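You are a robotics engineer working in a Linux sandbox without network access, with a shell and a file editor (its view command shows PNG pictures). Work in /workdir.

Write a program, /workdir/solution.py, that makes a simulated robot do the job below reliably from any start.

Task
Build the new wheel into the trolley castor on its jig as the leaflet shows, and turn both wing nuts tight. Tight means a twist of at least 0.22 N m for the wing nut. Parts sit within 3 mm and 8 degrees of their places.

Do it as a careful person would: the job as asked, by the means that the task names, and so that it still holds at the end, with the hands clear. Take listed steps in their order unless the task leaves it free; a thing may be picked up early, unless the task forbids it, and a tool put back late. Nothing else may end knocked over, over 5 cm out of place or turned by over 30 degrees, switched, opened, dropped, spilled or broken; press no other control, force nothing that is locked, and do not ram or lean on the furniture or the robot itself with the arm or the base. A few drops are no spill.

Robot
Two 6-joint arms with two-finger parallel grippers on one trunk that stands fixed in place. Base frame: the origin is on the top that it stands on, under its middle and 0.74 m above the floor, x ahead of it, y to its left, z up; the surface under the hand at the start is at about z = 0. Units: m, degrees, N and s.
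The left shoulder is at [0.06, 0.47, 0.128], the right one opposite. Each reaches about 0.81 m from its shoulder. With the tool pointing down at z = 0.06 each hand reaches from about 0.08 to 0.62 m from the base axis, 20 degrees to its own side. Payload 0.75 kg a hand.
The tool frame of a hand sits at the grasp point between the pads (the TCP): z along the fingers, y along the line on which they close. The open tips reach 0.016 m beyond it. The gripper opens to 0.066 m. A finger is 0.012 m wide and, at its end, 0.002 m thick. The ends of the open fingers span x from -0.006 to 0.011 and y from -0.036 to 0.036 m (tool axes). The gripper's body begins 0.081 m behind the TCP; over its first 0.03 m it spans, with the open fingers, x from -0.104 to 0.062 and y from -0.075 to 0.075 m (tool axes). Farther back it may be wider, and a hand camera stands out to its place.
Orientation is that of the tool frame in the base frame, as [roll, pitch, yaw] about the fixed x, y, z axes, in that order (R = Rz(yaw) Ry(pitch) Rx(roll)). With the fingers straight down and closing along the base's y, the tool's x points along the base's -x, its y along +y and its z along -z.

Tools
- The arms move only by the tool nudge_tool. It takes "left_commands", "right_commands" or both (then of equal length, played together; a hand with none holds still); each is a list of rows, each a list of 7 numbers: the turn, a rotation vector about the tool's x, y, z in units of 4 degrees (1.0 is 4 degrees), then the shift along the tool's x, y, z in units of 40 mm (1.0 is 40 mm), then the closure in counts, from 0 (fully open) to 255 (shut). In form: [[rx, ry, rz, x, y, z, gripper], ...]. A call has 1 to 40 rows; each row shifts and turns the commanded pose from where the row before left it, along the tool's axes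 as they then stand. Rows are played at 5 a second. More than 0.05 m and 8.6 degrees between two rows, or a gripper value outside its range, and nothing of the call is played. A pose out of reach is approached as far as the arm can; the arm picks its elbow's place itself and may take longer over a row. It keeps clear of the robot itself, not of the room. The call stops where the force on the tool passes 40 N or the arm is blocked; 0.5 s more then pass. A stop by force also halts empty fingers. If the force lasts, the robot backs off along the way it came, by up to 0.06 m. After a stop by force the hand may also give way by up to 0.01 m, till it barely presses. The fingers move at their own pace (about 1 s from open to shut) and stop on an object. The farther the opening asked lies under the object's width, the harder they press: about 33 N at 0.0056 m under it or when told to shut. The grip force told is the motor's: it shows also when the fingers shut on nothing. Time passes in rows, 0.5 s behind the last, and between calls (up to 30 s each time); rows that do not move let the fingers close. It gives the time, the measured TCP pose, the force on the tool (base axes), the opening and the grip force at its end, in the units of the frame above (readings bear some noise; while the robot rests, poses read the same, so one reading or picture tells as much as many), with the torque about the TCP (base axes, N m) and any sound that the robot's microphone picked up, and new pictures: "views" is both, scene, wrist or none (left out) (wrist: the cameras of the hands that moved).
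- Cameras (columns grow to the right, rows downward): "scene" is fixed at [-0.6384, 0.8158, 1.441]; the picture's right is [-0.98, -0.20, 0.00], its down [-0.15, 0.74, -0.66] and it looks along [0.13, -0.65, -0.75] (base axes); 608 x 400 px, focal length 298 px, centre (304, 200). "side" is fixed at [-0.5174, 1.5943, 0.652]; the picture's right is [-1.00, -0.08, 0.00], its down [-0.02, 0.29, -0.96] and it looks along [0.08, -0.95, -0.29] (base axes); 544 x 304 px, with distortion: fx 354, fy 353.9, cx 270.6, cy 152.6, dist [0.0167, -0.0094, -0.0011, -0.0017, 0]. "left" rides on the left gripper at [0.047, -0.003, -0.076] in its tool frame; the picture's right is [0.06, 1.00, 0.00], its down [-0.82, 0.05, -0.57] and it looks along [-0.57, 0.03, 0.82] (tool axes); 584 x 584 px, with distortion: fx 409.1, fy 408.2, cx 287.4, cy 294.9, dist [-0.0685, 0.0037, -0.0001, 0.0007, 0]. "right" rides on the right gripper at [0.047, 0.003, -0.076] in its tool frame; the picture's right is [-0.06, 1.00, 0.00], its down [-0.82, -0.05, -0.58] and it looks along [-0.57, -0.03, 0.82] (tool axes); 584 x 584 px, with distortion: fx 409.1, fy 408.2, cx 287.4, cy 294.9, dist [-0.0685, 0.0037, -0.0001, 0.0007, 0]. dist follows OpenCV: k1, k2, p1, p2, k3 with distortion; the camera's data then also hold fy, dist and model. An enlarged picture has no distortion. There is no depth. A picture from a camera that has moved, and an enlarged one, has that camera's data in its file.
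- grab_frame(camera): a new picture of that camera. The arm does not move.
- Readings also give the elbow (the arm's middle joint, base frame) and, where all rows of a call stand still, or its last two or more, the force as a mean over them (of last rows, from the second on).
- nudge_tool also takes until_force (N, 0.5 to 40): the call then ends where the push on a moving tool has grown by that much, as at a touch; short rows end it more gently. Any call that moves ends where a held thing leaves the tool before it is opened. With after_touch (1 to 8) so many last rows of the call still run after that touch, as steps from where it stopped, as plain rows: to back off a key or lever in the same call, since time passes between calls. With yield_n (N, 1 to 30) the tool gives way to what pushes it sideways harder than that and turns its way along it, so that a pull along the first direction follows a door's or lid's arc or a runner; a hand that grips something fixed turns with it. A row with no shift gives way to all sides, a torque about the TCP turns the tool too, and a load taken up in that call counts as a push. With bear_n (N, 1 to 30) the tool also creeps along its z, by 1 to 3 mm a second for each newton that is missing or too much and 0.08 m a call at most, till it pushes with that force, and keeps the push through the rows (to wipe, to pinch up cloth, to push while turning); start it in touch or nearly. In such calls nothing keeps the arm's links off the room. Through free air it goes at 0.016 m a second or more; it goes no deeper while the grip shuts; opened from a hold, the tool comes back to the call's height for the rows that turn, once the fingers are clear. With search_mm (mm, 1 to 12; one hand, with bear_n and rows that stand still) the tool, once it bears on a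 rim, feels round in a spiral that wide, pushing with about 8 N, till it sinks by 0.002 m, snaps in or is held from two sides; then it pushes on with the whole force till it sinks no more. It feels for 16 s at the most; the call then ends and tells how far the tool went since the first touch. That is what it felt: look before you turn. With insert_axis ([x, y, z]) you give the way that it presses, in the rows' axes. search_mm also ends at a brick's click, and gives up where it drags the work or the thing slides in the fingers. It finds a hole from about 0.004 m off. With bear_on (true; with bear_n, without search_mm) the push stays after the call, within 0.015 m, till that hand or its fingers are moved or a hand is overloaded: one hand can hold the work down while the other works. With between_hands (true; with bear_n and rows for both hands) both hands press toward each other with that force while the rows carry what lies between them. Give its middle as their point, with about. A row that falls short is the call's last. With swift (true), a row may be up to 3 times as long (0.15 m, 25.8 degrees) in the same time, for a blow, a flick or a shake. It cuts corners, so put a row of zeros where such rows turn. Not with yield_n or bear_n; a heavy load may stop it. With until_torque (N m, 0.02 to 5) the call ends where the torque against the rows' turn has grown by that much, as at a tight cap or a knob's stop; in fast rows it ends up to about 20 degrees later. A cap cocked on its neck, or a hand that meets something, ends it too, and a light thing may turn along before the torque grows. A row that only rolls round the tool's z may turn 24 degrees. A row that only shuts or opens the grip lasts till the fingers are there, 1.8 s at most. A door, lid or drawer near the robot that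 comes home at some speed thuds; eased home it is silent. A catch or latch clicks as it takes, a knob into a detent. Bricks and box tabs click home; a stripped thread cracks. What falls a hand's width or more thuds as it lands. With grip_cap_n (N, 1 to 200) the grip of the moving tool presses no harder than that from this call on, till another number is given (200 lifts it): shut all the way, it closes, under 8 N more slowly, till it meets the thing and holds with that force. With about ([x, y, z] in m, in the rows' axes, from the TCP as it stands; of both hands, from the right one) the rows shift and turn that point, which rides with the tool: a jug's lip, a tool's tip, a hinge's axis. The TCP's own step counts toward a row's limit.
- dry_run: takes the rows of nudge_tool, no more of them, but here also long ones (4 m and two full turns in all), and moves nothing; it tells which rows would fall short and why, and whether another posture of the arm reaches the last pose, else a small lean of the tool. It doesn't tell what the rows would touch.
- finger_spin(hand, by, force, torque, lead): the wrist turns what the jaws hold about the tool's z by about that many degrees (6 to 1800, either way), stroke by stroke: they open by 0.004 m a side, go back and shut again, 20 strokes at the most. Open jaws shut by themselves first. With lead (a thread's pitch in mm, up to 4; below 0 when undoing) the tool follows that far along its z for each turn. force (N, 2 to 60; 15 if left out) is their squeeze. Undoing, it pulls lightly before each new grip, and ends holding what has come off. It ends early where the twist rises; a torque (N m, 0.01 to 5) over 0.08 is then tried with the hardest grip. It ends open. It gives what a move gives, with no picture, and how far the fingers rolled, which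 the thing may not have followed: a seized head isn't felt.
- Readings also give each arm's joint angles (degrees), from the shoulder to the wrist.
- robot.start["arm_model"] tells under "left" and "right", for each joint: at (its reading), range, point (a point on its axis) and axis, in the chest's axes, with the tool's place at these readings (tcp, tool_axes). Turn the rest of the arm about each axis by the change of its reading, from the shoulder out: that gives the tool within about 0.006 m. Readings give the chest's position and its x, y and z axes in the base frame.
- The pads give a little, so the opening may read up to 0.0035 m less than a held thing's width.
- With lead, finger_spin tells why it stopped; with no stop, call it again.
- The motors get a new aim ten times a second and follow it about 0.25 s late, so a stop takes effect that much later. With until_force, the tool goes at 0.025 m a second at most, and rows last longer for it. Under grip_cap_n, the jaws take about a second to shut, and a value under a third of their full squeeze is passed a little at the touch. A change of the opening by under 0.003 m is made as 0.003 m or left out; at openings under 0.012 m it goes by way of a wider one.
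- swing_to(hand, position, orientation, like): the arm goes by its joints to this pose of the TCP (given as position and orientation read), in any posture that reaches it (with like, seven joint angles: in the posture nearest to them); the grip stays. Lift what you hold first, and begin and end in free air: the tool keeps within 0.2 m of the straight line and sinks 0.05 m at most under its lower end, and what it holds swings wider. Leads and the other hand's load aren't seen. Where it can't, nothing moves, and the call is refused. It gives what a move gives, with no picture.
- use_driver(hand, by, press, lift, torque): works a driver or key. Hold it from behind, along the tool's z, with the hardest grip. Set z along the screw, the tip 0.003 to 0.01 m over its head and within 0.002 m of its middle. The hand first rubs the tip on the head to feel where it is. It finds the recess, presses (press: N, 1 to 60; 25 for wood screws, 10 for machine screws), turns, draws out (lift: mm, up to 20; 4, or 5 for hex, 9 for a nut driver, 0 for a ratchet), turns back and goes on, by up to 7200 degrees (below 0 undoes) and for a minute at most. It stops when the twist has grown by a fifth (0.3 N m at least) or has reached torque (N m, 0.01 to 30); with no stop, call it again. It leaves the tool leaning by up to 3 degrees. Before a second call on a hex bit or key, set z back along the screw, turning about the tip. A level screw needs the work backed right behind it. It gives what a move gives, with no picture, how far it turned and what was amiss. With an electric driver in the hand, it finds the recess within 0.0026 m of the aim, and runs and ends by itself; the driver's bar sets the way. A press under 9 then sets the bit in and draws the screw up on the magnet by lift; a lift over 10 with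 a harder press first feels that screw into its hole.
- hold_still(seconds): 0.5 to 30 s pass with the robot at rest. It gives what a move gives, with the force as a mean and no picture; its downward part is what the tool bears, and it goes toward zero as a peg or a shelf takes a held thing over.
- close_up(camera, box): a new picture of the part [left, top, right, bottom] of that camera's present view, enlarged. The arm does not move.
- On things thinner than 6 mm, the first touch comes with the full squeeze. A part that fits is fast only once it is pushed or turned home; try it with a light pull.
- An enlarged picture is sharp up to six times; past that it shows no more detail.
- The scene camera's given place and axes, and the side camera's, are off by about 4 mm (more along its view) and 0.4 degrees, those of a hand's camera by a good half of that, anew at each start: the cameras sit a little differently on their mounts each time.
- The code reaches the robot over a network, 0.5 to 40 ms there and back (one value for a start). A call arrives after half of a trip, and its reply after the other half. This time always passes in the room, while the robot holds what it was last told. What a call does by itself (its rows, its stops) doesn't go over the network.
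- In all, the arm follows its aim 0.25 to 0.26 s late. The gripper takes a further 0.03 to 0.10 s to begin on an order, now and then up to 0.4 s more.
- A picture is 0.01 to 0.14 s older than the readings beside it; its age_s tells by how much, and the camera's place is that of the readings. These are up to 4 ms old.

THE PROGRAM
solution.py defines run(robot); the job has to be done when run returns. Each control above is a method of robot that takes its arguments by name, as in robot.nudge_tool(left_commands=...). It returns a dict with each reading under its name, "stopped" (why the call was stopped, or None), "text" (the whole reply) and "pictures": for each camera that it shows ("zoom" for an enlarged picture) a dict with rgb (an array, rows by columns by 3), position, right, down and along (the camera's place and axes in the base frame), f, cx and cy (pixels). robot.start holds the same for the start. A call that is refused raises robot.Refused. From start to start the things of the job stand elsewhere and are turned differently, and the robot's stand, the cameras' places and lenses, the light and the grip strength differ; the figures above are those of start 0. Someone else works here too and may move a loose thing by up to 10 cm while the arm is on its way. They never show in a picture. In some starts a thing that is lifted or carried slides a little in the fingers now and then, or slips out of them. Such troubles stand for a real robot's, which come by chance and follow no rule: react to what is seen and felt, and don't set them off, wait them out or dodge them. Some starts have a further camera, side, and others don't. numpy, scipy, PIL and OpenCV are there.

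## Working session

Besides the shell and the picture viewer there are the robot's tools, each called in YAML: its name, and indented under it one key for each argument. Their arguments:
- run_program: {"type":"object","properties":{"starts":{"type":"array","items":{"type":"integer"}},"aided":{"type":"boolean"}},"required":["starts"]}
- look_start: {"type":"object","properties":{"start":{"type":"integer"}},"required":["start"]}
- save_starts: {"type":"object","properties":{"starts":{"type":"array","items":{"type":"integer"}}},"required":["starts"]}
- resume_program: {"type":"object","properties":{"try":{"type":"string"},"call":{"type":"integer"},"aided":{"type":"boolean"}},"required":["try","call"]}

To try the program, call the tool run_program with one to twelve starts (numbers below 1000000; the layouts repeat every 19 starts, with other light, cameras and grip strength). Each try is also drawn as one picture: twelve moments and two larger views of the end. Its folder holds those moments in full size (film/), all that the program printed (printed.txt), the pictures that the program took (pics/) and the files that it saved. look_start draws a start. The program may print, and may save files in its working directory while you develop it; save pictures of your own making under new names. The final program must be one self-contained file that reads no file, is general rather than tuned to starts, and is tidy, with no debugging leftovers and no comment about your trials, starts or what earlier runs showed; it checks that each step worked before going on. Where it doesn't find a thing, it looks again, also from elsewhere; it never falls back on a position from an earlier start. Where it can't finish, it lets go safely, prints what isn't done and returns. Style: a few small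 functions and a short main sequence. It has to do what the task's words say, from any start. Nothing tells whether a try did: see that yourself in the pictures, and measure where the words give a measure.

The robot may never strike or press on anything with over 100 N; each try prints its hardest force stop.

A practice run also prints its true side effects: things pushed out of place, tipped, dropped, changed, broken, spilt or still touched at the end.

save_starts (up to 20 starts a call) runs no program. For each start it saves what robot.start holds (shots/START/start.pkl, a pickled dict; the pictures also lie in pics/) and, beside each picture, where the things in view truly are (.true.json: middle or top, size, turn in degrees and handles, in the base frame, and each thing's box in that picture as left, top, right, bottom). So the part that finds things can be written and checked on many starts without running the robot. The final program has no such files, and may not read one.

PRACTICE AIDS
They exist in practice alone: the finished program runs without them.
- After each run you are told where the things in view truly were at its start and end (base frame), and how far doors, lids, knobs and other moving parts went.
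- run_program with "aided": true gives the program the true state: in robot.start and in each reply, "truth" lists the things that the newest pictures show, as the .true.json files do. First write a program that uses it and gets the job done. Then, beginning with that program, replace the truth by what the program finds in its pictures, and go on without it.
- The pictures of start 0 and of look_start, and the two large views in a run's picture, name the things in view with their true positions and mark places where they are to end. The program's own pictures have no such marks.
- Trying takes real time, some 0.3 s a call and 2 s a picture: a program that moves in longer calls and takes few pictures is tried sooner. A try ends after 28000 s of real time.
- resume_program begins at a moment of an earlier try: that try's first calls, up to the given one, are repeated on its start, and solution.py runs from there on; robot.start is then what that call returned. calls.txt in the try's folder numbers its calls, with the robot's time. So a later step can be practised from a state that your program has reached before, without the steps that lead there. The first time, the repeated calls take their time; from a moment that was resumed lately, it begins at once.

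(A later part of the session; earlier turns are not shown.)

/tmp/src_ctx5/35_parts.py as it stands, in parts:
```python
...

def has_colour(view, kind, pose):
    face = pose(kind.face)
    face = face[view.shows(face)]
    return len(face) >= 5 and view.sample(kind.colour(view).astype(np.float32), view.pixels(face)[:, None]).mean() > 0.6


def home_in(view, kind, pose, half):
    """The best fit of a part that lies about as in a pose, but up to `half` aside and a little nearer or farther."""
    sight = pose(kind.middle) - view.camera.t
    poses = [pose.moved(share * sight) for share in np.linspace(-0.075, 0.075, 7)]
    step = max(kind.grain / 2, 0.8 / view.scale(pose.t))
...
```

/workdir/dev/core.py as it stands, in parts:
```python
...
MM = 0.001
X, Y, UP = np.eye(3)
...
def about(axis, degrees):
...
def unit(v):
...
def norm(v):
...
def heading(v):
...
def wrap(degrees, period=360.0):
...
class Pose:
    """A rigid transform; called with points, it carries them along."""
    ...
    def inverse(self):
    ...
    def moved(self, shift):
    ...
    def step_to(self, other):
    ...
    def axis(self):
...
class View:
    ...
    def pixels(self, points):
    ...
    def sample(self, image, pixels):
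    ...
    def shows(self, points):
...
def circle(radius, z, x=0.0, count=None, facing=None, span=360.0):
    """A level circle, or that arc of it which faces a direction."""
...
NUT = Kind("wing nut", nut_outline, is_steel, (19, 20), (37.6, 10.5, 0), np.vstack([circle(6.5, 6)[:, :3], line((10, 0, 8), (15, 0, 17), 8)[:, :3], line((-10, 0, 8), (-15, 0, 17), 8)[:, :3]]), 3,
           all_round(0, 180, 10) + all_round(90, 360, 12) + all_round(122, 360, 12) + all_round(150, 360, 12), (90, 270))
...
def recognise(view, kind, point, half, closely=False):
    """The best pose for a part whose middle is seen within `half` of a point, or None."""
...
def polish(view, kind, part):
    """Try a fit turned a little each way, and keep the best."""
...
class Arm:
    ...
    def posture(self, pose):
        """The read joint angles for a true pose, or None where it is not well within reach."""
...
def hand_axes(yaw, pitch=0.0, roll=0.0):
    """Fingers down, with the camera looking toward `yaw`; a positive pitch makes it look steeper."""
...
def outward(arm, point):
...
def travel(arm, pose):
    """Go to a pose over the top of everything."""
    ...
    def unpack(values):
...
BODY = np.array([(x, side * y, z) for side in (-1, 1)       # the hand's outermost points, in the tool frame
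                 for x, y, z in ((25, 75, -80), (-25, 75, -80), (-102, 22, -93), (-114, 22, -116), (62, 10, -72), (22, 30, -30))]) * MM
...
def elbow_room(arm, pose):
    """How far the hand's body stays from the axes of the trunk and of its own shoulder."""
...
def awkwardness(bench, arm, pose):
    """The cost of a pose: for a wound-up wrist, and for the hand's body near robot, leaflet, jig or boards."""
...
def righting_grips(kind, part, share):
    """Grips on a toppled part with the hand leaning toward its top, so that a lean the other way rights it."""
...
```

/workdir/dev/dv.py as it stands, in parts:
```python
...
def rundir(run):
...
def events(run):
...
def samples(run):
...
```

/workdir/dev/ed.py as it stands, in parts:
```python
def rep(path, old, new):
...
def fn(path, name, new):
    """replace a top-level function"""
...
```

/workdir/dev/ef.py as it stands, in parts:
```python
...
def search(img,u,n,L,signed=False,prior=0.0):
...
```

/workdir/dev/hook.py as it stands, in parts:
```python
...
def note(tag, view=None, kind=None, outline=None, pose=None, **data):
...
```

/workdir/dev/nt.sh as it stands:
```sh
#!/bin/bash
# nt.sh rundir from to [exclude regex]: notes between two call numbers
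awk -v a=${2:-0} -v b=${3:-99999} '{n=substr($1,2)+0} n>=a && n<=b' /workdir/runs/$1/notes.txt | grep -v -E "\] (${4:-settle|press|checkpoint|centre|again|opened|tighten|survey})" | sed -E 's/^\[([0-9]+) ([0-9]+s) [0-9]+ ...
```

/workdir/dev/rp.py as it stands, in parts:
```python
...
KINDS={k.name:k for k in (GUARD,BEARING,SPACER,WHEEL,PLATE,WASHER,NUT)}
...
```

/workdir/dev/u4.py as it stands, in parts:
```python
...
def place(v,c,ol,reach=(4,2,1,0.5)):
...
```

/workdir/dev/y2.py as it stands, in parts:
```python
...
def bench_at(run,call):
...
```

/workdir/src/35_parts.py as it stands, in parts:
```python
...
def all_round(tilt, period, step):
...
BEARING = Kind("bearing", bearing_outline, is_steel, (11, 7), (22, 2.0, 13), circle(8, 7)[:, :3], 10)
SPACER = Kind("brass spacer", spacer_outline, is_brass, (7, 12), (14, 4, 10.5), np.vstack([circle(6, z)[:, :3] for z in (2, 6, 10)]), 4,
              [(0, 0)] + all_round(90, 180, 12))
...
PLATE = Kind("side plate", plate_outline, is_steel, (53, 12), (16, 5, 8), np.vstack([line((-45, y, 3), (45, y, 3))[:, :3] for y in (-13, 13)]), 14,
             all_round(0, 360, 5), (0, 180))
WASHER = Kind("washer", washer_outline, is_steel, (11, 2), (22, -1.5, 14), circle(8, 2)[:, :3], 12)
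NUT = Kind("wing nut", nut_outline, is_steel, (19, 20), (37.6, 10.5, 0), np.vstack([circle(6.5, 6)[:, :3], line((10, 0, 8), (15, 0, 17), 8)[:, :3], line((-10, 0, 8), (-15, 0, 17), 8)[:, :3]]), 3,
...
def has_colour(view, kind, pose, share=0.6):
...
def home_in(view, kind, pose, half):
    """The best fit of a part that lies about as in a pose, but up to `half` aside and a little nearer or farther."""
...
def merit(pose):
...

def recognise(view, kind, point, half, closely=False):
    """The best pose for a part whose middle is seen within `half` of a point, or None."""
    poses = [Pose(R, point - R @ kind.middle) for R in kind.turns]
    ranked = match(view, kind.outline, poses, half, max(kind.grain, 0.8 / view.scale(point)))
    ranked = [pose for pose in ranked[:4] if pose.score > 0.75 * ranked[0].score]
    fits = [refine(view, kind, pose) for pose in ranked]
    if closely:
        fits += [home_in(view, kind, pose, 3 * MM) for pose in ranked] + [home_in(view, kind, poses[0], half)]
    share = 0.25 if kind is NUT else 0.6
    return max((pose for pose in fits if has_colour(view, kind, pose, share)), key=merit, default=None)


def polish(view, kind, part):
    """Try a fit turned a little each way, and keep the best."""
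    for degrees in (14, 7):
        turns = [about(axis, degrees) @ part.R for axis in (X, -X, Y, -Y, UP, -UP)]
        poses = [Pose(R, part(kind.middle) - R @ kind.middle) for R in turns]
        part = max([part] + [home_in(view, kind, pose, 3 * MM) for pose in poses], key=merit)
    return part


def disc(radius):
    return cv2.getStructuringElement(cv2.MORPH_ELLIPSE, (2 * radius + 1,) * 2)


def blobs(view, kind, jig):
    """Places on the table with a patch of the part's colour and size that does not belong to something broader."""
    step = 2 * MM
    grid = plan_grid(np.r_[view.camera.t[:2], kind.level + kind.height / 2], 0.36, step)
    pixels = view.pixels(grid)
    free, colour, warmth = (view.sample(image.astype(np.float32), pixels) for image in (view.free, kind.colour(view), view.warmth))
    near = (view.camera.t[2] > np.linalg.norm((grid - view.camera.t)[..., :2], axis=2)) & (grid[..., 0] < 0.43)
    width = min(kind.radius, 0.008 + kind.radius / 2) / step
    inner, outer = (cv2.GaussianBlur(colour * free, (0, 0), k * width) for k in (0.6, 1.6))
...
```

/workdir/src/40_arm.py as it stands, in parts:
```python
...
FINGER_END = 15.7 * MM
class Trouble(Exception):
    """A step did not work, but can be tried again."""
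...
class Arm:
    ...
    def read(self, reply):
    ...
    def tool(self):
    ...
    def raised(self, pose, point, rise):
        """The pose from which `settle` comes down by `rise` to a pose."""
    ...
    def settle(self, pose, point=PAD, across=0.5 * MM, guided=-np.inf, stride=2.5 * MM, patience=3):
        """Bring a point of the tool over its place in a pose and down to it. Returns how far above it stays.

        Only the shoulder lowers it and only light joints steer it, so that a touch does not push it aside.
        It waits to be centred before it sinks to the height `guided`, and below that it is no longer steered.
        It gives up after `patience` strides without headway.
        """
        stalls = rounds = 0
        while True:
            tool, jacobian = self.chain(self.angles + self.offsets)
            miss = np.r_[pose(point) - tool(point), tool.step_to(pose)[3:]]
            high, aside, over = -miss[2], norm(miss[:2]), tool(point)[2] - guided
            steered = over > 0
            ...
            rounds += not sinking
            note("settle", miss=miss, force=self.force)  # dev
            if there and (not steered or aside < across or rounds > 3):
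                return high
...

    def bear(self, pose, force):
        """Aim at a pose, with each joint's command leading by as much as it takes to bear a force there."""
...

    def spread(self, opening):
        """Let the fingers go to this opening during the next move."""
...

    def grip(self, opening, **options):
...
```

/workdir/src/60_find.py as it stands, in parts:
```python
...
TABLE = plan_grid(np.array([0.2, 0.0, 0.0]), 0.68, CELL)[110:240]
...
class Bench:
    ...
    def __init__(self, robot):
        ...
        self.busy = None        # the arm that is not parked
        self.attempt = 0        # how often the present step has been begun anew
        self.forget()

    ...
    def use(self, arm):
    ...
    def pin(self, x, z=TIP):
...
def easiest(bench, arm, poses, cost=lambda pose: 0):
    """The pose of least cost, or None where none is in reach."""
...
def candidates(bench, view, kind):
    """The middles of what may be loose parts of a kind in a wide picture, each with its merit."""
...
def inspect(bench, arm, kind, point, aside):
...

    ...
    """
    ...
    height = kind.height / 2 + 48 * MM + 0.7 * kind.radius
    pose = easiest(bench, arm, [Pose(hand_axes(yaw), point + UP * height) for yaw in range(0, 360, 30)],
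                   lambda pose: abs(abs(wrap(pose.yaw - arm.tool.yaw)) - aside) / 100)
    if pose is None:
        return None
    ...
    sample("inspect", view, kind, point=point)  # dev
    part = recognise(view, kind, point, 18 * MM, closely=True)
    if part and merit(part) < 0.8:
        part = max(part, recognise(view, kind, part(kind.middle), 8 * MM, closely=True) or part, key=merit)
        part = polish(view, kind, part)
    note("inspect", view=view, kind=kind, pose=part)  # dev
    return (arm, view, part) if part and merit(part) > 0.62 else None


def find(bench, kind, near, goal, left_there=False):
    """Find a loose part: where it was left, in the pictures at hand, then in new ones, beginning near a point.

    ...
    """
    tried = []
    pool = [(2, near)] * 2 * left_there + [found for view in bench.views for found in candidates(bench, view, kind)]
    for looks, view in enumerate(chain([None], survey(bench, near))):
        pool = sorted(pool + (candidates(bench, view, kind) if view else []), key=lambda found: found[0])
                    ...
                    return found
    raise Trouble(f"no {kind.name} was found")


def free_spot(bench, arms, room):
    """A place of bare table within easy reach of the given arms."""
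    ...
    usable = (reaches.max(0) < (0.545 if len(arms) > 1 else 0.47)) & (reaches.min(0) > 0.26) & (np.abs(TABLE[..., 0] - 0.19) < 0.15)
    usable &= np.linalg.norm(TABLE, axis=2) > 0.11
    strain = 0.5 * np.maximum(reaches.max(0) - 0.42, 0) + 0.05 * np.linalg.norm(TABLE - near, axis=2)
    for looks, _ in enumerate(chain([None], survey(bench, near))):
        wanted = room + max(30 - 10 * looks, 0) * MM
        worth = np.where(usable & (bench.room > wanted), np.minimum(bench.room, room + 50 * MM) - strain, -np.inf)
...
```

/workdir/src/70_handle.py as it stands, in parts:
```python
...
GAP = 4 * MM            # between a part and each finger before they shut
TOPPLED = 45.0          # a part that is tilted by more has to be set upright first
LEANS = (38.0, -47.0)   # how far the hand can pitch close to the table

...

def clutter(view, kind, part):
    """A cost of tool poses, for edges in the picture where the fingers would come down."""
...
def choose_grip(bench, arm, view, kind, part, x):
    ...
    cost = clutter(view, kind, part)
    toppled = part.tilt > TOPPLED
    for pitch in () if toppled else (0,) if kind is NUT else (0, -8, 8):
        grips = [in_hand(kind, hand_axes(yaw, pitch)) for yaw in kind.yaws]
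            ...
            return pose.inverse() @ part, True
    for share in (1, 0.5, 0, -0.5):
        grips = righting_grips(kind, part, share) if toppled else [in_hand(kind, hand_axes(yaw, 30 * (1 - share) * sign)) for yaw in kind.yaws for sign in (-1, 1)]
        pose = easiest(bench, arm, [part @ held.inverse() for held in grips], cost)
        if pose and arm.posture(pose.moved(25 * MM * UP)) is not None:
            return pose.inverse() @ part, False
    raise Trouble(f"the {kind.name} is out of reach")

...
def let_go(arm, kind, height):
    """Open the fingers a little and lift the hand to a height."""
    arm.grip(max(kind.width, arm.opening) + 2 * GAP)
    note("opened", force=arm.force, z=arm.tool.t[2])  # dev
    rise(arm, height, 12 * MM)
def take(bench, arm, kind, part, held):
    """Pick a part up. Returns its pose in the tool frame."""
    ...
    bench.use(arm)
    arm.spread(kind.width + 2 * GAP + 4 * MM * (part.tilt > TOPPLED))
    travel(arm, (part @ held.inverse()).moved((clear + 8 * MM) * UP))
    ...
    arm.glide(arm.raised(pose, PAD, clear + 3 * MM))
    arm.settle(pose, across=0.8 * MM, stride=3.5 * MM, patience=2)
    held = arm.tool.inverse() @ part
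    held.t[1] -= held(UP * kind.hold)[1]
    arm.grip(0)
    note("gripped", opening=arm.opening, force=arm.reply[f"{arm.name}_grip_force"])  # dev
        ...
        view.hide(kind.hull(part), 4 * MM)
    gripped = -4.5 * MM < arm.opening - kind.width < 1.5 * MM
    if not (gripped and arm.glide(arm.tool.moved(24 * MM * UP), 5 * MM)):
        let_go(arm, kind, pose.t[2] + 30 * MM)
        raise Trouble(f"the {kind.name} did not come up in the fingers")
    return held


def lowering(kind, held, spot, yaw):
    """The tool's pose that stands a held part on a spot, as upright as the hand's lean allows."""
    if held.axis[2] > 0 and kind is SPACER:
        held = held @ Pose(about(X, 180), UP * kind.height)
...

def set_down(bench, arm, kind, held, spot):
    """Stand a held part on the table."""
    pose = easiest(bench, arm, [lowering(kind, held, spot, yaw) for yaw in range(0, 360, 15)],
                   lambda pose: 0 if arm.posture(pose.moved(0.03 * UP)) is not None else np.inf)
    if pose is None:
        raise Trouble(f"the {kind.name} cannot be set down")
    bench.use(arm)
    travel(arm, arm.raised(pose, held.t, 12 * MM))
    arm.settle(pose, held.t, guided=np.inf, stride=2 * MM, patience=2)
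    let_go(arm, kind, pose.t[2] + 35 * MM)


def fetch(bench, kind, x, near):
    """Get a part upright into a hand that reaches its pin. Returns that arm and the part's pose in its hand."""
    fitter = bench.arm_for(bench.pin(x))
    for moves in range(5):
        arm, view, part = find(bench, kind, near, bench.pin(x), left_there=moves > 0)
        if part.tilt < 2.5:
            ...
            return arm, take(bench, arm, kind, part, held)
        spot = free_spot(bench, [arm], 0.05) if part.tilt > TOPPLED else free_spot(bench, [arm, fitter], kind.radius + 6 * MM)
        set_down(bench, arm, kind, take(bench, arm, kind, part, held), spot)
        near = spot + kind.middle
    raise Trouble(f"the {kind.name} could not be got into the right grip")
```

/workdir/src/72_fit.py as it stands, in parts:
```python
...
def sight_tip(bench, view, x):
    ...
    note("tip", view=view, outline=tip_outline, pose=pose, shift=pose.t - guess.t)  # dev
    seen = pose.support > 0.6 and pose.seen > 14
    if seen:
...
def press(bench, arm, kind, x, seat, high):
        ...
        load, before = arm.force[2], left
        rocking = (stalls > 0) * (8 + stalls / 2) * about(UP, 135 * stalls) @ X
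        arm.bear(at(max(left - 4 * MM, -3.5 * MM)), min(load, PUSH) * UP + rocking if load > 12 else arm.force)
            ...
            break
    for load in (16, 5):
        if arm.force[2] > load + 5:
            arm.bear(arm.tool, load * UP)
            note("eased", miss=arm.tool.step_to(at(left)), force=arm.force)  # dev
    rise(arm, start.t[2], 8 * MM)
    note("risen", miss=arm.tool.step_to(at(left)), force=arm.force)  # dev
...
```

run_program:
  starts: [26]
  aided: true

```text
start 26: the program ran to its end; ended at 10 s after 508 calls; force stops 0; side effects: none; picture: runs/028_start26/film.png
truly, at the start (base frame, m): castor fork middle [0.283, -0.022, 0.041], turned -5.0 degrees; thread guard middle [0.255, 0.337, 0.019], turned 87.0 degrees; thread guard middle [0.251, 0.247, 0.019], turned 87.0 degrees; ball bearing middle [0.346, 0.352, 0.02], turned 87.0 degrees; ball bearing middle [0.34, 0.222, 0.02], turned 87.0 degrees; brass spacer middle [0.378, 0.333, 0.014], turned -27.0 degrees; new trolley wheel middle [0.311, -0.177, 0.027], turned 87.0 degrees; fork side plate middle [0.3, -0.296, 0.026], turned -3.0 degrees; flat washer middle [0.22, -0.187, 0.017], turned 87.0 degrees; wing nut middle [0.163, -0.215, 0.01], turned -170.0 degrees; castor leaflet middle [0.519, 0.055, 0.133], turned -92.0 degrees; wheel board middle [0.278, -0.23, 0.01], turned -93.0 degrees; hub parts board middle [0.298, 0.289, 0.01], turned -93.0 degrees
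truly, at the end (base frame, m): castor fork middle [0.283, -0.022, 0.041], turned -5.0 degrees; thread guard middle [0.255, 0.337, 0.019], turned 87.0 degrees; thread guard middle [0.251, 0.247, 0.019], turned 87.0 degrees; ball bearing middle [0.346, 0.352, 0.02], turned 87.0 degrees; ball bearing middle [0.34, 0.222, 0.02], turned 87.0 degrees; brass spacer middle [0.378, 0.333, 0.014], turned -27.0 degrees; new trolley wheel middle [0.311, -0.177, 0.027], turned 87.0 degrees; fork side plate middle [0.3, -0.296, 0.026], turned -3.0 degrees; wing nut middle [0.163, -0.215, 0.01], turned -170.0 degrees; wing nut middle [0.138, -0.335, 0.01], turned -93.0 degrees; castor leaflet middle [0.519, 0.055, 0.133], turned -92.0 degrees; wheel board middle [0.278, -0.23, 0.01], turned -93.0 degrees; hub parts board middle [0.298, 0.289, 0.01], turned -93.0 degrees
r 0.125
 -45  0 150     ......     ......   
 -30  0 150     .......   O......   
 -15  0 150    ........   ........  
   0  0 150 ............ ...........
  15  0 150 OO........     .........
  30  0 150 OOO......       ........
   0 20 150 ...............       ..
   0  0   0 ............ ...........
  15  0   0 OO........     .........
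r 0.14
 -45  0 150     ......     O.....   
 -30  0 150     ......O   OO.....   
 -15  0 150   .........   O........ 
   0  0 150 OO.......... ...........
  15  0 150 OOO........   .........O
  30  0 150 OOOO.....       ......OO
   0 20 150 .O.............      ...
   0  0   0 OO.......... ...........
  15  0   0 OOO........   .........O
r 0.155
 -45  0 150     ....OO     OOO...   
 -30  0 150    ......OO   OOO.....  
 -15  0 150 ..........O   OO........
   0  0 150 OOO......... .O........O
  15  0 150 OOOO........ .........OO
  30  0 150 OOOOO.....     ......OOO
   0 20 150 .OOO.OOOO.OO... .   ....
   0  0   0 OOO......... .O........O
  15  0   0 OOOO........ .........OO
```

```bash
cd /workdir && grep -E 'inspect|grip|TROUBLE|=====' runs/027_start47/notes.txt | awk '/===== wing/{p=1} p' | sed 's/\[\([0-9]*\) [^]]*\]/\1/; s/  */ /g; s/, /,/g; s/wing //' | cut -c1-90 | head -48; for s in 55 29 56; do echo == $s; grep -B4 -E 'TROUBLE|force on' runs/027_start$s/notes.txt | grep -v settle | sed 's/\[\([0-9]*\) [^]]*\]/\1/; s/  */ /g; s/, /,/g' | cut -c1-130; done
```

```text
472 ===== nut 
481 inspect nut n053 at=[143.6,-291.9,0.6] tilt=0.8 sup=0.85/110
482 grip arm=right ready=True lean=0.0
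492 gripped opening=36.6 force=24.2
630 ===== nut 
638 inspect nut n062 at=[195.3,-262.1,21.9] tilt=138.7 sup=0.77/117
639 grip arm=right ready=False lean=115.2
653 gripped opening=36.4 force=25.2
672 inspect nut n065 at=[98.5,-218.9,13.1] tilt=120.7 sup=0.79/126
672 grip arm=right ready=False lean=97.16
683 gripped opening=36.6 force=25.1
703 inspect nut n067 at=[96.6,-221.5,13.1] tilt=120.7 sup=0.79/127
703 grip arm=right ready=False lean=97.18
714 gripped opening=36.6 force=24.8
733 inspect nut n069 at=[97.0,-222.3,13.2] tilt=120.5 sup=0.77/123
733 grip arm=right ready=False lean=97.05
748 gripped opening=36.4 force=24.6
768 inspect nut n071 at=[95.8,-220.7,12.7] tilt=120.7 sup=0.78/124
768 grip arm=right ready=False lean=97.2
780 gripped opening=36.4 force=25.0
795 TROUBLE why=the nut could not be got into the right grip at=[99.94,-213.2,52.65]
806 inspect nut n075 at=[96.2,-223.5,13.5] tilt=120.7 sup=0.74/114
807 grip arm=right ready=False lean=97.15
820 gripped opening=36.6 force=24.8
839 inspect nut n077 at=[79.8,-106.6,13.5] tilt=120.4 sup=0.74/118
840 grip arm=right ready=False lean=120.37
851 gripped opening=36.6 force=25.1
870 inspect nut n079 at=[84.0,-111.9,12.7] tilt=120.5 sup=0.74/119
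871 grip arm=right ready=False lean=120.48
882 gripped opening=36.6 force=25.3
902 inspect nut n081 at=[85.6,-118.8,8.9] tilt=89.9 sup=0.78/117
904 grip arm=right ready=False lean=89.93
918 gripped opening=36.4 force=24.5
939 inspect nut n083 at=[80.1,-105.8,13.0] tilt=120.3 sup=0.71/114
940 grip arm=right ready=False lean=120.32
952 gripped opening=36.6 force=24.7
965 TROUBLE why=the nut could not be got into the right grip at=[81.86,-118.71,48.71]
974 inspect nut n086 at=[78.7,-114.4,13.0] tilt=120.7 sup=0.81/124
975 grip arm=right ready=False lean=120.71
988 gripped opening=36.6 force=25.0
1006 inspect nut n089 at=[101.1,-202.6,9.1] tilt=89.9 sup=0.77/116
1006 grip arm=right ready=False lean=66.41
1020 gripped opening=36.4 force=24.8
1038 inspect nut n091 at=[101.4,-192.8,1.0] tilt=1.0 sup=0.85/110
1039 grip arm=right ready=True lean=0.0
1051 gripped opening=36.6 force=25.3
== 55
169 STOPPED why=stopped in row 1 (left hand): the force on the tool passed its limit at 52 N (the readings are from after the stop
169 gripped opening=17.5 force=0.1
170 opened force=[-0.8,-0.8,2.1] z=18.24
171 TROUBLE why=the brass spacer did not come up in the fingers at=[298.46,300.44,45.18]
--
769 STOPPED why=stopped in row 1 (right hand): the force on the tool passed its limit at 55 N (the readings are from after the sto
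769 gripped opening=48.6 force=0.2
770 opened force=[-1.7,1.2,-1.0] z=14.66
771 TROUBLE why=the wing nut did not come up in the fingers at=[36.22,-232.58,42.21]
--
797 STOPPED why=stopped in row 1 (right hand): the force on the tool passed its limit at 41 N (the readings are from after the sto
== 29
247 gripped opening=12.1 force=32.9
252 free brass spacer n021 at=[320.4,-75.3,97.6] tilt=0.5 sup=0.83/39
252 held shift=[-0.78,0.18,-0.79,0.0,0.01,-0.17] support=0.83
252 tip n022 shift=[0.28,0.22,0.0] at=[307.9,-84.2,82.0] tilt=0.0 sup=0.54/20
252 TROUBLE why=the pin was not seen at=[322.91,-74.3,116.02]
== 56
449 press left=3.13 miss=[-0.51,-0.82,0.02,-0.32,0.17,-0.05] force=[2.4,4.7,31.9]
450 press left=3.23 miss=[-0.51,-0.82,0.02,-0.32,0.17,-0.06] force=[-3.9,-5.5,29.8]
451 press left=3.24 miss=[-0.71,-0.53,0.01,-0.35,0.04,-0.06] force=[-2.7,-4.3,34.4]
452 press left=3.24 miss=[-0.71,-0.63,0.01,-0.35,0.04,-0.06] force=[-2.2,-11.8,31.8]
453 STOPPED why=stopped in row 3 (right hand): the force on the tool passed its limit at 45 N (the readings are from after the sto
```

```bash
cd /workdir/dev && cat > y7.py <<'E'
from y2 import *
for call,n in ((638,62),(672,65),(839,77),(1006,89)):
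    b,calls=bench_at('27:47',call); arm=b.arms[1]
    s=[s for s in samples('27:47') if s['note']==n][0]; v=unpack(s['view']); part=polish(v,NUT,recognise(v,NUT,s['point'],18*MM,closely=True))
    print(call,round(part.tilt),'top toward',round(wrap(heading(part.axis)-outward(arm,part.t))), np.degrees(arm.offsets).round(1))
    for share in (1,0.75,0.5):
        for held in righting_grips(NUT,part,share):
            pose=part@held.inverse(); a=arm.posture(pose)
            print('  ',share,a if a is None else np.degrees(a).round(),round(elbow_room(arm,pose),3),round(pose(BODY)[:,2].min(),3),round(awkwardness(b,arm,pose),2))
E
python3 y7.py; cd ..; dev/nt.sh 027_start55 155 169 xx | cut -c1-120; dev/nt.sh 027_start55 755 769 xx | cut -c1-120;  dev/nt.sh 027_start55 790 797 xx | cut -c1-120
```

```text
638 139 top toward -155 [-1.  -0.  -0.   1.7  0.7 -3. ]
   1 None 0.068 0.016 inf
   1 None 0.137 0.015 inf
   0.75 [ 76. -19. 164. -78.  22. -98.] 0.074 0.039 2.53
   0.75 None 0.14 0.024 inf
   0.5 [  75.  -16.  157.  -49.   28. -127.] 0.086 0.048 1.81
   0.5 [ 76. -17. 160. -59.  25.  63.] 0.149 0.032 0.5
672 121 top toward 177 [-1.  -0.  -0.   1.7  0.7 -3. ]
   1 None 0.071 0.025 inf
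   1 None 0.14 0.021 inf
   0.75 None 0.079 0.049 inf
   0.75 None 0.145 0.03 inf
   0.5 [  87.  -16.  155.  -15.   22. -157.] 0.09 0.053 1.73
   0.5 [ 87. -17. 157. -21.  17.  29.] 0.155 0.037 0.08
839 120 top toward 34 [-1.  -0.  -0.   1.7  0.7 -3. ]
   1 [ 97.  38.  83. -16.  94. -18.] 0.027 0.026 inf
   1 [ 98.  43.  77. -19. 103. 162.] 0.02 0.022 inf
   0.75 [ 96.  32.  90. -14.  84. -19.] 0.022 0.05 inf
   0.75 [ 97.  35.  86. -16.  91. 162.] 0.025 0.031 inf
   0.5 [ 94.  26.  97. -11.  73. -21.] 0.014 0.054 inf
   0.5 [ 94.  28.  95. -12.  78. 160.] 0.034 0.039 inf
1006 90 top toward 174 [-1.  -0.  -0.   1.7  0.7 -3. ]
   1 None 0.086 0.027 inf
   1 None 0.155 0.023 inf
   0.75 None 0.093 0.051 inf
   0.75 None 0.16 0.032 inf
   0.5 [  88.  -13.  152.  -18.   24. -151.] 0.105 0.055 1.08
   0.5 [ 89. -14. 154. -25.  19.  36.] 0.17 0.039 0.12
155 survey n013 spot=[120.0,180.0,0.0]
155 spot at=[272.0,56.0,0.0] room=71.15
158 free spacer n014 at=[298.6,295.6,5.3] tilt=90.3 sup=0.90/44
158 again shift=[-0.94,1.68,0.68,-5.19,0.2,0.27] support=0.9
159 settle miss=[0.26,0.5,-16.99,1.42,1.89,0.23] force=[3.5,-3.4,-1.1]
160 settle miss=[-0.67,-0.56,-13.13,1.26,1.79,0.16] force=[0.3,-0.5,1.8]
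161 settle miss=[-0.95,-0.85,-9.81,0.93,1.67,0.2] force=[-0.6,-0.5,1.8]
162 settle miss=[1.03,-1.34,-5.58,0.66,0.91,0.13] force=[-0.4,1.0,1.1]
163 settle miss=[-1.15,0.26,-3.42,0.82,1.27,0.33] force=[0.6,-0.8,2.1]
164 settle miss=[-1.0,0.19,-2.66,0.54,1.33,0.81] force=[-0.8,1.1,10.5]
165 settle miss=[-1.17,0.24,-2.47,0.84,1.06,0.23] force=[-7.6,5.8,19.5]
166 settle miss=[-1.1,0.32,-2.53,0.85,0.94,0.23] force=[-4.2,4.8,16.6]
167 settle miss=[-1.15,0.41,-2.46,0.86,0.97,0.03] force=[-6.2,5.6,19.7]
168 settle miss=[-1.12,0.59,-2.24,0.59,0.53,0.8] force=[-1.4,4.0,19.3]
169 STOPPED why=stopped in row 1 (left hand): the force on the tool passed its limit at 52 N (the readings are from afte
169 gripped opening=17.5 force=0.1
755 inspect nut n072 at=[43.0,-211.9,9.7] tilt=120.9 sup=0.84/135
756 grip arm=right ready=False lean=73.91
756 spot at=[52.0,-208.0,0.0] room=80.0
760 free nut n073 at=[46.8,-215.7,8.4] tilt=120.9 sup=0.77/117
760 again shift=[3.77,-3.76,-1.35,0.4,0.37,1.43] support=0.77
761 settle miss=[0.3,-1.22,-18.2,-3.15,-0.21,0.01] force=[-0.6,1.1,2.4]
762 settle miss=[0.21,-0.84,-15.91,-2.18,-0.24,-0.64] force=[-3.1,3.0,-2.2]
763 settle miss=[-0.4,-0.11,-12.75,-1.15,-0.75,-0.96] force=[-0.5,1.0,2.4]
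764 settle miss=[-0.12,0.1,-9.51,-1.04,-0.58,-1.04] force=[-0.8,1.8,1.5]
765 settle miss=[-0.51,1.42,-5.21,-0.3,-0.33,-1.21] force=[0.9,-1.9,1.7]
766 settle miss=[-0.14,0.22,-2.34,-0.65,-0.22,-1.27] force=[-2.3,-6.7,13.3]
767 settle miss=[0.03,0.2,-2.18,-0.59,0.01,-1.45] force=[-3.0,-9.4,18.9]
768 settle miss=[0.32,0.04,-2.12,-0.54,0.22,-1.83] force=[-3.3,-16.4,33.3]
769 STOPPED why=stopped in row 1 (right hand): the force on the tool passed its limit at 55 N (the readings are from aft
769 gripped opening=48.6 force=0.2
790 free nut n077 at=[49.6,-214.9,8.3] tilt=121.0 sup=0.79/120
790 again shift=[3.62,-3.56,-1.21,-0.04,-0.05,1.18] support=0.79
791 settle miss=[-0.18,-0.37,-17.85,-3.23,-0.51,0.32] force=[-1.0,0.8,1.7]
792 settle miss=[0.1,0.17,-14.09,-2.4,0.24,-0.62] force=[-0.3,-0.5,1.8]
793 settle miss=[-0.67,0.64,-9.76,-1.29,0.23,-1.18] force=[0.1,0.1,2.2]
794 settle miss=[-0.7,0.67,-6.41,-0.92,-0.57,-0.92] force=[0.3,-1.2,1.7]
795 settle miss=[-0.6,0.35,-2.81,-0.91,-0.5,-0.85] force=[0.5,-0.7,4.1]
796 settle miss=[-0.29,0.13,-2.46,-0.84,0.29,-1.62] force=[-2.8,-17.2,27.2]
797 STOPPED why=stopped in row 1 (right hand): the force on the tool passed its limit at 41 N (the readings are from aft
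797 settle miss=[-0.63,0.34,-2.48,-0.8,0.51,-1.6] force=[-0.1,-1.8,3.2]
```

```bash
cd /workdir && dev/nt.sh 027_start56 425 485 'settle|survey|free|again|grip' | cut -c1-130; python3 - <<'E'
import glob,re,collections,numpy as np
d=collections.defaultdict(list)
for f in sorted(glob.glob('runs/027*/notes.txt')):
    kind=None; cur=None; n=0
    for l in open(f):
        if '=====' in l: n+=1; kind=f"{n}{l.split('=====')[1].split()[-1]}"
        m=re.search(r'press +left=(\S+) .*force=\[(.*?)\]',l)
        if m:
            F=eval(m[2]); cur=cur or [0,0,0,0]; cur=[cur[0]+1,max(cur[1],F[2]),max(cur[2],np.hypot(*F[:2])),float(m[1])]
        m=re.search(r'risen +miss=\[(.*?)\]',l)
        if m and cur: d[kind].append('%d/%d/%d/%.1f/%d'%(*cur,np.hypot(*eval(m[1])[:2]))); cur=None
for k in sorted(d): print(k,*d[k])
E
```

```text
428 opened force=[-3.6,-7.9,10.4] z=84.59
432 placed plate n044 high=3.2 at=[235.2,9.9,65.7] tilt=0.4 sup=0.84/101
442 press left=3.1 miss=[-0.3,-1.21,0.02,-0.06,0.32,-0.06] force=[-1.0,-1.0,16.3]
443 press left=3.15 miss=[-0.22,-1.12,0.03,-0.64,0.33,-0.04] force=[1.3,-0.3,20.7]
444 press left=3.16 miss=[-0.33,-1.14,0.02,-0.62,0.11,0.05] force=[-1.1,-1.8,20.5]
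445 press left=3.17 miss=[-0.53,-0.85,0.02,-0.66,-0.03,0.05] force=[0.4,3.1,23.4]
446 press left=3.17 miss=[-0.53,-0.85,0.02,-0.66,-0.03,0.05] force=[-2.3,-3.9,24.4]
447 press left=3.13 miss=[-0.41,-0.91,0.03,-0.47,0.43,-0.04] force=[-2.0,-5.9,23.9]
448 press left=3.14 miss=[-0.51,-0.82,0.03,-0.5,0.29,-0.04] force=[1.5,5.3,32.1]
449 press left=3.13 miss=[-0.51,-0.82,0.02,-0.32,0.17,-0.05] force=[2.4,4.7,31.9]
450 press left=3.23 miss=[-0.51,-0.82,0.02,-0.32,0.17,-0.06] force=[-3.9,-5.5,29.8]
451 press left=3.24 miss=[-0.71,-0.53,0.01,-0.35,0.04,-0.06] force=[-2.7,-4.3,34.4]
452 press left=3.24 miss=[-0.71,-0.63,0.01,-0.35,0.04,-0.06] force=[-2.2,-11.8,31.8]
453 STOPPED why=stopped in row 3 (right hand): the force on the tool passed its limit at 45 N (the readings are from after the sto
453 press left=3.14 miss=[-0.21,-0.84,0.01,-0.35,0.04,-0.06] force=[-0.3,0.2,2.9]
454 risen miss=[0.21,-0.02,-16.6,-0.17,-0.1,-0.16] force=[0.8,0.8,-3.9]
456 placed plate n045 high=-0.29 at=[234.5,9.8,62.2] tilt=1.2 sup=0.90/107
456 ===== washer 
456 checkpoint step=7
462 inspect washer n047 at=[217.4,-192.3,16.3] tilt=0.4 sup=1.00/79
479 held shift=[-0.49,-0.63,-0.91,0.0,-0.0,-0.05] support=0.88
479 tip n050 shift=[1.57,-1.07,0.0] at=[205.3,-8.4,82.0] tilt=0.0 sup=0.95/35
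2bearing 14/23/5/-0.2/0 15/27/5/0.5/0 16/29/4/-0.8/0 14/24/4/-0.5/0 18/23/5/-0.1/0 16/23/5/-0.1/1 17/25/8/-0.2/0 13/30/9/-0.2/0 19/26/5/-0.9/0 16/19/4/0.2/0
3spacer 4/10/6/0.6/1 3/12/2/0.3/2
5bearing 10/21/5/0.1/0 9/18/5/0.9/0 6/26/5/-0.7/0 15/32/5/-0.8/1 10/29/3/-0.2/0 11/24/8/-0.3/0 13/29/8/-0.3/1 9/21/11/-0.3/0 13/24/12/-0.8/0 10/20/5/0.3/0
7plate 12/34/12/3.1/0
8washer 1/8/8/0.6/1 3/16/2/-0.8/2 1/12/5/0.8/4 1/9/2/-0.1/1 2/12/1/-0.7/0 1/10/1/-0.4/1
9washer 1/6/0/-0.2/2 1/4/1/-0.4/1 1/9/8/0.2/0
```

```bash
cd /workdir && cat > /tmp/p5.py <<'E'
import sys; sys.path.insert(0,'/workdir/dev')
from ed import *
rep('40_arm.py','''            if there and (not steered or aside < across or rounds > 3):''','''            if there and (not steered or aside < across or rounds > 3) or self.force[2] > 17:''')
rep('40_arm.py','''        It gives up after `patience` strides without headway.''','''        It gives up after `patience` strides without headway, or where it presses hard.''')
rep('40_arm.py','''    def spread(self, opening):''','''    def ease(self):
        """Stop pressing down, without leaving the place."""
        for load in (16, 5):
            if self.force[2] > load + 5:
                self.bear(self.tool, load * UP)

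    def spread(self, opening):''')
rep('72_fit.py','''    for load in (16, 5):
        if arm.force[2] > load + 5:
            arm.bear(arm.tool, load * UP)
            note("eased", miss=arm.tool.step_to(at(left)), force=arm.force)  # dev
''','''    arm.ease()
''')
rep('72_fit.py','(8 + stalls / 2)','(6 + stalls / 2)')
rep('72_fit.py','''    seen = pose.support > 0.6 and pose.seen > 14''','''    seen = pose.seen > 14 and pose.support > (0.45 if norm(pose.t - guess.t) < 1.5 * MM else 0.6)''')
rep('70_handle.py','''    arm.settle(pose, across=0.8 * MM, stride=3.5 * MM, patience=2)
''','''    arm.settle(pose, across=0.8 * MM, stride=3.5 * MM, patience=2)
    arm.ease()
    least = 14 * MM if by_hub(kind, held.R.T) else kind.width - 4.5 * MM
''')
rep('70_handle.py','gripped = -4.5 * MM < arm.opening - kind.width < 1.5 * MM','gripped = least < arm.opening < kind.width + 1.5 * MM')
rep('70_handle.py','''    """Open the fingers a little and lift the hand to a height."""
''','''    """Open the fingers a little and lift the hand to a height."""
    arm.ease()
''')
fn('70_handle.py','in_hand','''
def is_toppled(kind, part):
    """Whether a part has to be set upright first."""
    return part.tilt > (25 if kind in (WASHER, BEARING) else 45)


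def by_hub(kind, axes):
    """Whether fingers that stand so to a nut close on its hub, not on its wings."""
    return kind is NUT and abs(axes[0, 1]) < 0.8


def in_hand(kind, axes):
    """The pose in the tool frame of a part that is gripped with the tool's axes standing so to its own."""
    ends = np.array([0.5 * MM if kind is NUT else 3 * MM, 0, FINGER_END])
    if by_hub(kind, axes):
        return Pose(axes, UP * 4 * MM - axes @ (ends + 2.5 * MM * X)).inverse()
    return Pose(axes, UP * kind.hold - axes @ ends).inverse()
''')
rep('70_handle.py','''TOPPLED = 45.0          # a part that is tilted by more has to be set upright first
''','')
rep('70_handle.py','''    toppled = part.tilt > TOPPLED
''','''    toppled = is_toppled(kind, part)
''')
rep('70_handle.py','4 * MM * (part.tilt > TOPPLED)','4 * MM * is_toppled(kind, part)')
rep('70_handle.py','''    for share in (1, 0.5, 0, -0.5):
        grips = righting_grips(kind, part, share) if toppled else [in_hand(kind, hand_axes(yaw, 30 * (1 - share) * sign)) for yaw in kind.yaws for sign in (-1, 1)]
        pose = easiest(bench, arm, [part @ held.inverse() for held in grips], cost)
        if pose and arm.posture(pose.moved(25 * MM * UP)) is not None:
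            return pose.inverse() @ part, False
''','''    for grips in makeshift_grips(kind, part):
        poses = [part @ held.inverse() for held in grips]
        pose = easiest(bench, arm, [pose for pose in poses if arm.posture(pose.moved(25 * MM * UP)) is not None], cost)
        if pose:
            return pose.inverse() @ part, False
''')
rep('70_handle.py','''    toppled = is_toppled(kind, part)
    for pitch in () if toppled else''','''    for pitch in () if is_toppled(kind, part) else''')
rep('70_handle.py','''def clutter(view, kind, part):''','''def makeshift_grips(kind, part):
    """Sets of grips that serve to right a part or to move it to a better place; the best set comes first."""
    if is_toppled(kind, part):
        return [righting_grips(kind, part, share) for share in (1, 0.75, 0.5, 0, -0.5)]
    ways = [kind.yaws] + [(0, 20, 160, 180, 200, 340), (40, 140, 220, 320)] * (kind is NUT)
    return [[in_hand(kind, hand_axes(yaw, pitch)) for yaw in yaws for pitch in {lean, -lean}]
            for lean in (0, 15, 30) for yaws in ways]


def clutter(view, kind, part):''')
rep('70_handle.py','if held.axis[2] > 0 and kind is SPACER:','if held.axis[2] > 0 and kind not in (NUT, PLATE):')
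fn('70_handle.py','set_down','''
def set_down(bench, arm, kind, held, spot):
    """Stand a held part on the table; one that may fall over again, so that it is then easy to take."""
    def cost(pose):
        part = pose @ held
        again = min(awkwardness(bench, arm, part @ grip.inverse()) for grip in righting_grips(kind, part, 1))
        return min(again, 6) if part.tilt > 25 else 0

    poses = [lowering(kind, held, spot, yaw) for yaw in range(0, 360, 15)]
    pose = easiest(bench, arm, [pose for pose in poses if arm.posture(pose.moved(0.03 * UP)) is not None], cost)
    if pose is None:
        raise Trouble(f"the {kind.name} cannot be set down")
    bench.use(arm)
    travel(arm, arm.raised(pose, held.t, 12 * MM))
    arm.settle(pose, held.t, guided=np.inf, stride=2 * MM, patience=2)
    let_go(arm, kind, pose.t[2] + 35 * MM)
''')
rep('70_handle.py','''        spot = free_spot(bench, [arm], 0.05) if part.tilt > TOPPLED else free_spot(bench, [arm, fitter], kind.radius + 6 * MM)
''','''        if is_toppled(kind, part):
            spot = free_spot(bench, [arm], 0.05)
        else:
            spot = free_spot(bench, [arm] if arm is fitter else [arm, fitter], kind.radius + 6 * MM)
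''')
rep('70_handle.py','for moves in range(5):','for moves in range(6):')
rep('60_find.py','''    usable &= np.linalg.norm(TABLE, axis=2) > 0.11
    strain = 0.5 * np.maximum(reaches.max(0) - 0.42, 0) + 0.05 * np.linalg.norm(TABLE - near, axis=2)
''','''    usable &= np.linalg.norm(TABLE, axis=2) > 0.11
    strain = 0.5 * np.maximum(reaches.max(0) - 0.42, 0) + 0.05 * np.linalg.norm(TABLE - near, axis=2)
    strain += (len(arms) == 1) * np.maximum(0.2 - np.linalg.norm(TABLE, axis=2), 0)
''')
rep('60_find.py','''    pose = easiest(bench, arm, [Pose(hand_axes(yaw), point + UP * height) for yaw in range(0, 360, 30)],
                   lambda pose: abs(abs(wrap(pose.yaw - arm.tool.yaw)) - aside) / 100)
''','''    turns = [hand_axes(outward(arm, point) - arm.side * yaw, pitch) for yaw in range(10, 360, 30) for pitch in (0, 20)]
    pose = easiest(bench, arm, [Pose(R, point - height * R[:, 2]) for R in turns],
                   lambda pose: abs(abs(wrap(pose.yaw - arm.tool.yaw)) - aside) / 100 + (180 - pose.tilt) / 5)
''')
rep('60_find.py','''    if part and merit(part) < 0.8:
        part = max(part, recognise(view, kind, part(kind.middle), 8 * MM, closely=True) or part, key=merit)
        part = polish(view, kind, part)
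    note("inspect", view=view, kind=kind, pose=part)  # dev
    return (arm, view, part) if part and merit(part) > 0.62 else None
''','''    note("inspect", view=view, kind=kind, pose=part)  # dev
    return part and (arm, view, part)
''')
rep('60_find.py','part = recognise(view, kind, point, 18 * MM, closely=True)','part = identify(view, kind, point)')
fn('35_parts.py','polish','''
def polish(view, kind, part):
    """Try a fit mirrored about the line of sight and turned a little each way, and keep the best."""
    for degrees in (14, 7):
        turns = [about(axis, degrees) for axis in (X, -X, Y, -Y, UP, -UP)] + [about(unit(part.t - view.camera.t), 180)]
        poses = [Pose(R @ part.R, part(kind.middle) - R @ part.R @ kind.middle) for R in turns]
        part = max([part] + [home_in(view, kind, pose, 3 * MM) for pose in poses], key=likelihood)
    return part


def identify(view, kind, point):
    """The pose of a part near a point in a close picture, or None where there is none for sure."""
    part = recognise(view, kind, point, 18 * MM, closely=True)
    if part and likelihood(part) < (0.8 if kind is NUT else 0.9):
        again = recognise(view, kind, part(kind.middle), 8 * MM, closely=True)
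        part = polish(view, kind, max(part, again or part, key=likelihood))
    note("identify", kind=kind, pose=part)  # dev
    if part and merit(part) > (0.62 if kind is NUT else 0.68) and part(kind.middle)[2] > -6 * MM:
        return part
    return None
''')
rep('35_parts.py','''def recognise(view''','''def likelihood(pose):
    return merit(pose) + 0.1 * (pose.tilt < 8)


def recognise(view''')
rep('35_parts.py','has_colour(view, kind, pose, share)), key=merit','has_colour(view, kind, pose, share)), key=likelihood')
rep('35_parts.py','''(22, -1.5, 14), circle(8, 2)[:, :3], 12)''','''(22, -3.5, 14), circle(8, 2)[:, :3], 12,
              [(0, 0)] + all_round(28, 360, 45) + all_round(50, 360, 24))''')
E
python3 /tmp/p5.py; dev/build.sh; cd dev; cat > y9.py <<'E'
"""y9.py kind RUNS: identify() on logged inspect pictures against the truth"""
from rp import *
from multiprocessing import Pool
cv2.setNumThreads(1)
def one(run):
    out=[]; ev=[e for e in events(run) if e[0]=='call']
    import re
    at={int(m[2]):int(m[1]) for m in re.finditer(r'^\[(\d+) .*? inspect .*? n(\d+)',open(rundir(run)+'/notes.txt').read(),re.M)}
    ss=[s for s in samples(run) if s['tag']=='inspect' and s['kind']==sys.argv[1]]
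    for s in ss[:14]:
        v=unpack(s['view']); k=KINDS[s['kind']]; part=identify(v,k,s['point'])
        ts=[t for t in ev[at[s['note']]-1][2].get('truth') or [] if k.name.split()[-1] in t['name'] and norm((t['centre']-s['point'])[:2])<0.025]
        out.append((f"{ts[0]['tilt']:.0f},{ts[0]['centre'][2]*1e3:.0f}" if ts else '-')+'>'+(f"{part.tilt:.0f},{part(k.middle)[2]*1e3:.0f}m{100*merit(part):.0f}" if part else '-'))
    return run,out
if __name__=='__main__':
    for r,o in Pool(2).map(one,sys.argv[2:]): print(r,*o)
E
time python3 y9.py washer 27:32 27:34 27:47 27:29 27:55 27:40 27:56 27:24 27:26 27:35 24:20 24:21 24:22 24:23 24:30 24:31 24:36 24:37
```

```text
27:32 0,17>0,19m97 ->- 54,17>54,17m92 ->- ->- 54,17>53,17m92 ->- 54,17>54,17m91 54,17>54,18m92 ->- 51,17>51,17m95 51,17>50,17m95 51,17>51,17m96 51,17>51,17m92
27:34 0,17>0,16m96 0,17>1,17m99 50,17>- ->- ->- 50,17>- ->- ->- ->- 50,17>50,17m96 50,17>- ->- ->- ->-
27:47 0,17>0,17m100 0,17>0,17m100
27:29 0,17>0,17m100 0,17>1,17m100
27:55 0,17>0,16m100 0,17>0,16m100
27:40 0,17>0,16m100 0,17>0,16m100
27:56 0,17>0,17m100 0,17>0,17m100
27:24 0,17>0,17m100 0,17>0,17m100
27:26 0,17>0,17m100 0,17>0,17m100
27:35 0,17>0,16m100 0,17>0,16m100
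24:20 0,17>0,18m100 0,17>0,17m100
24:21 0,17>0,16m100 0,17>0,16m100
24:22 0,17>0,17m99 0,17>0,17m97
24:23 0,17>0,16m100 0,1>1,-1m95 0,17>1,16m100
24:30 0,17>0,17m100 0,17>0,17m100
24:31 0,17>0,17m100 0,1>0,-0m100 0,17>0,17m100 0,1>0,0m100
24:36 0,17>0,17m100 0,17>0,17m100
24:37 0,17>0,17m100 0,17>0,17m100
real	0m20.798s
user	0m33.576s
sys	0m1.392s
```

```bash
cd /workdir && cat > /tmp/p6.py <<'E'
import sys; sys.path.insert(0,'/workdir/dev')
from ed import *
rep('35_parts.py','''    share = 0.25 if kind is NUT else 0.6
    return max((pose for pose in fits if has_colour(view, kind, pose, share)), key=likelihood, default=None)''',
'''    return max((pose for pose in fits if has_colour(view, kind, pose)), key=likelihood, default=None)''')
fn('35_parts.py','has_colour','''
def has_colour(view, kind, pose):
    """Whether a part shows its colour. Steel that leans may mirror the table instead."""
    face = pose(kind.face)
    face = face[view.shows(face)]
    if len(face) < 5:
        return False
    share = view.sample(kind.colour(view).astype(np.float32), view.pixels(face)[:, None]).mean()
    return share > (0.25 if kind is NUT else 0.6) or kind.colour is is_steel and pose.tilt > 20 and merit(pose) > 0.72
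''')
rep('60_find.py','def find(bench, kind, near, goal, left_there=False):','def find(bench, kind, near, goal):')
rep('60_find.py','''    pool = [(2, near)] * 2 * left_there + [found for view in bench.views for found in candidates(bench, view, kind)]
''','''    pool = [found for view in bench.views for found in candidates(bench, view, kind)]
    pool += [] if bench.left is None else [(2, bench.left)] * 2
''')
rep('60_find.py','''        self.attempt = 0 ''','''        self.left = None        # where the part of the present step was left lying
        self.attempt = 0 ''')
rep('60_find.py','''    raise Trouble(f"no {kind.name} was found")''','''    bench.left = None
    raise Trouble(f"no {kind.name} was found")''')
rep('70_handle.py','''    for moves in range(6):
        arm, view, part = find(bench, kind, near, bench.pin(x), left_there=moves > 0)
''','''    for _ in range(6):
        arm, view, part = find(bench, kind, near, bench.pin(x))
        bench.left = part(kind.middle)
''')
rep('70_handle.py','        near = spot + kind.middle','        near = bench.left = spot + kind.middle')
rep('70_handle.py','''did not come up in the fingers")
''','''did not come up in the fingers")
    bench.left = None
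''')
E
python3 /tmp/p6.py; dev/build.sh; cd dev; R="27:32 27:34 27:47 27:29 27:55 27:40 27:56 27:24 27:26 27:35 24:47 24:37"; python3 y9.py washer 27:32 27:34; for k in "wing nut" "brass spacer"; do python3 y9.py "$k" $R; done; for k in "thread guard" "wheel" "side plate" bearing; do python3 y9.py "$k" $R | cut -d' ' -f2- | tr '\n' ' '; echo; done
```

```text
27:32 0,17>0,19m97 ->- 54,17>54,17m92 ->- ->- 54,17>53,17m92 ->- 54,17>54,17m91 54,17>54,18m92 ->- 51,17>51,17m95 51,17>50,17m95 51,17>51,17m96 51,17>51,17m92
27:34 0,17>0,16m96 0,17>1,17m99 50,17>50,17m96 ->- ->- 50,17>50,17m97 ->- ->- ->- 50,17>50,17m96 50,17>50,16m96 ->- ->- ->-
27:32
27:34
27:47 0,10>1,11m85 139,13>139,15m76 121,7>121,8m79 121,7>121,8m78 121,7>121,8m76 121,7>121,8m78 121,7>121,8m73 121,7>120,9m74 121,7>121,8m73 90,9>90,9m79 121,7>120,8m71 121,7>121,8m81 90,9>90,9m79 0,10>1,11m79
27:29 0,10>1,11m88 ->- 121,7>121,9m84 121,7>121,8m82 0,10>1,11m81 94,8>94,7m83 0,10>1,11m82
27:55 0,10>1,8m81 121,7>121,5m84 121,7>121,5m84 121,7>121,4m81 0,10>1,7m86
27:40 0,10>1,9m89 0,10>1,10m90 0,10>0,9m82
27:56 0,10>1,11m86 20,12>8,14m72
27:24 0,10>1,11m83 0,10>1,11m82 0,18>1,20m83 0,10>1,11m78
27:26 0,10>1,11m85 0,10>1,12m87 0,10>0,12m87 0,10>0,12m87 0,10>0,12m89 0,10>1,12m86 0,10>1,12m86 0,10>0,12m88 0,10>1,12m84 0,10>1,12m84 0,10>1,12m87
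27:35 0,10>1,10m80 0,10>0,10m88 0,10>1,10m87
24:47 0,10>1,11m85 139,13>138,15m78 ->- ->- 139,13>139,15m75 139,13>138,15m72 ->- ->- ->- ->- 139,13>139,15m74 139,13>139,15m73 ->- ->-
24:37 0,10>1,10m85 0,10>0,10m84 20,12>11,12m75
27:32 90,7>90,4m84 180,6>1,7m95
27:34 0,14>1,14m97
27:47 0,14>1,14m97
27:29 0,14>4,14m88 0,6>1,5m92 0,6>1,8m88
27:55 90,7>90,5m92 90,7>88,1m92 180,6>1,4m94
27:40 90,7>90,7m86 ->1,8m88
27:56 0,14>1,13m85
27:24 0,14>1,13m95
27:26 0,14>1,12m96
27:35 90,7>91,6m92 180,6>1,6m94
24:47 0,14>1,14m91
24:37 0,14>1,12m96
0,19>0,19m77 0,19>0,20m80 0,19>0,19m85 0,19>1,19m84 0,19>0,19m86 0,19>0,19m87 0,19>4,18m87 0,3>2,1m83 0,19>2,18m82 0,3>2,1m83 0,19>1,18m81 0,19>1,19m85 0,19>1,18m84 0,19>0,20m86 0,19>1,17m84 0,19>1,18m89 0,19>0,19m86 0,19>0,19m83 0,19>1,17m81 0,19>0,18m82 0,19>0,19m86 0,19>0,20m82 0,19>1,17m81 0,19>1,19m86 0,19>0,17m81 0,19>0,17m84 
0,27>0,29m92 0,27>0,27m93 0,27>0,27m93 0,27>0,27m93 0,27>1,28m95 0,27>0,27m92 4,25>4,26m97 0,27>0,27m96 0,27>0,28m95 0,27>0,27m95 0,27>0,27m95 4,25>5,26m95 
0,26>0,28m95 0,26>0,25m97 0,26>0,26m92 0,26>0,26m92 0,26>1,25m96 0,26>1,25m91 0,26>0,27m100 0,26>0,26m89 0,26>0,27m98 0,26>0,26m95 0,26>0,26m88 0,26>0,27m99 
0,20>0,18m100 0,20>0,18m100 0,20>0,19m100 0,20>0,19m100 0,20>0,20m100 0,20>0,19m100 0,20>4,19m100 0,4>0,2m100 ->- 0,20>4,19m81 0,4>0,1m100 0,20>0,20m100 0,20>0,20m100 0,20>0,20m100 0,20>0,20m100 0,20>0,18m100 0,20>0,19m100 0,20>0,18m100 ->- 0,20>0,18m100 0,20>0,17m100 0,20>0,16m100 0,20>0,20m100 0,20>0,20m100 0,20>0,19m100 0,20>0,19m100 0,20>0,18m100 0,4>0,2m100 0,20>0,17m100 
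```

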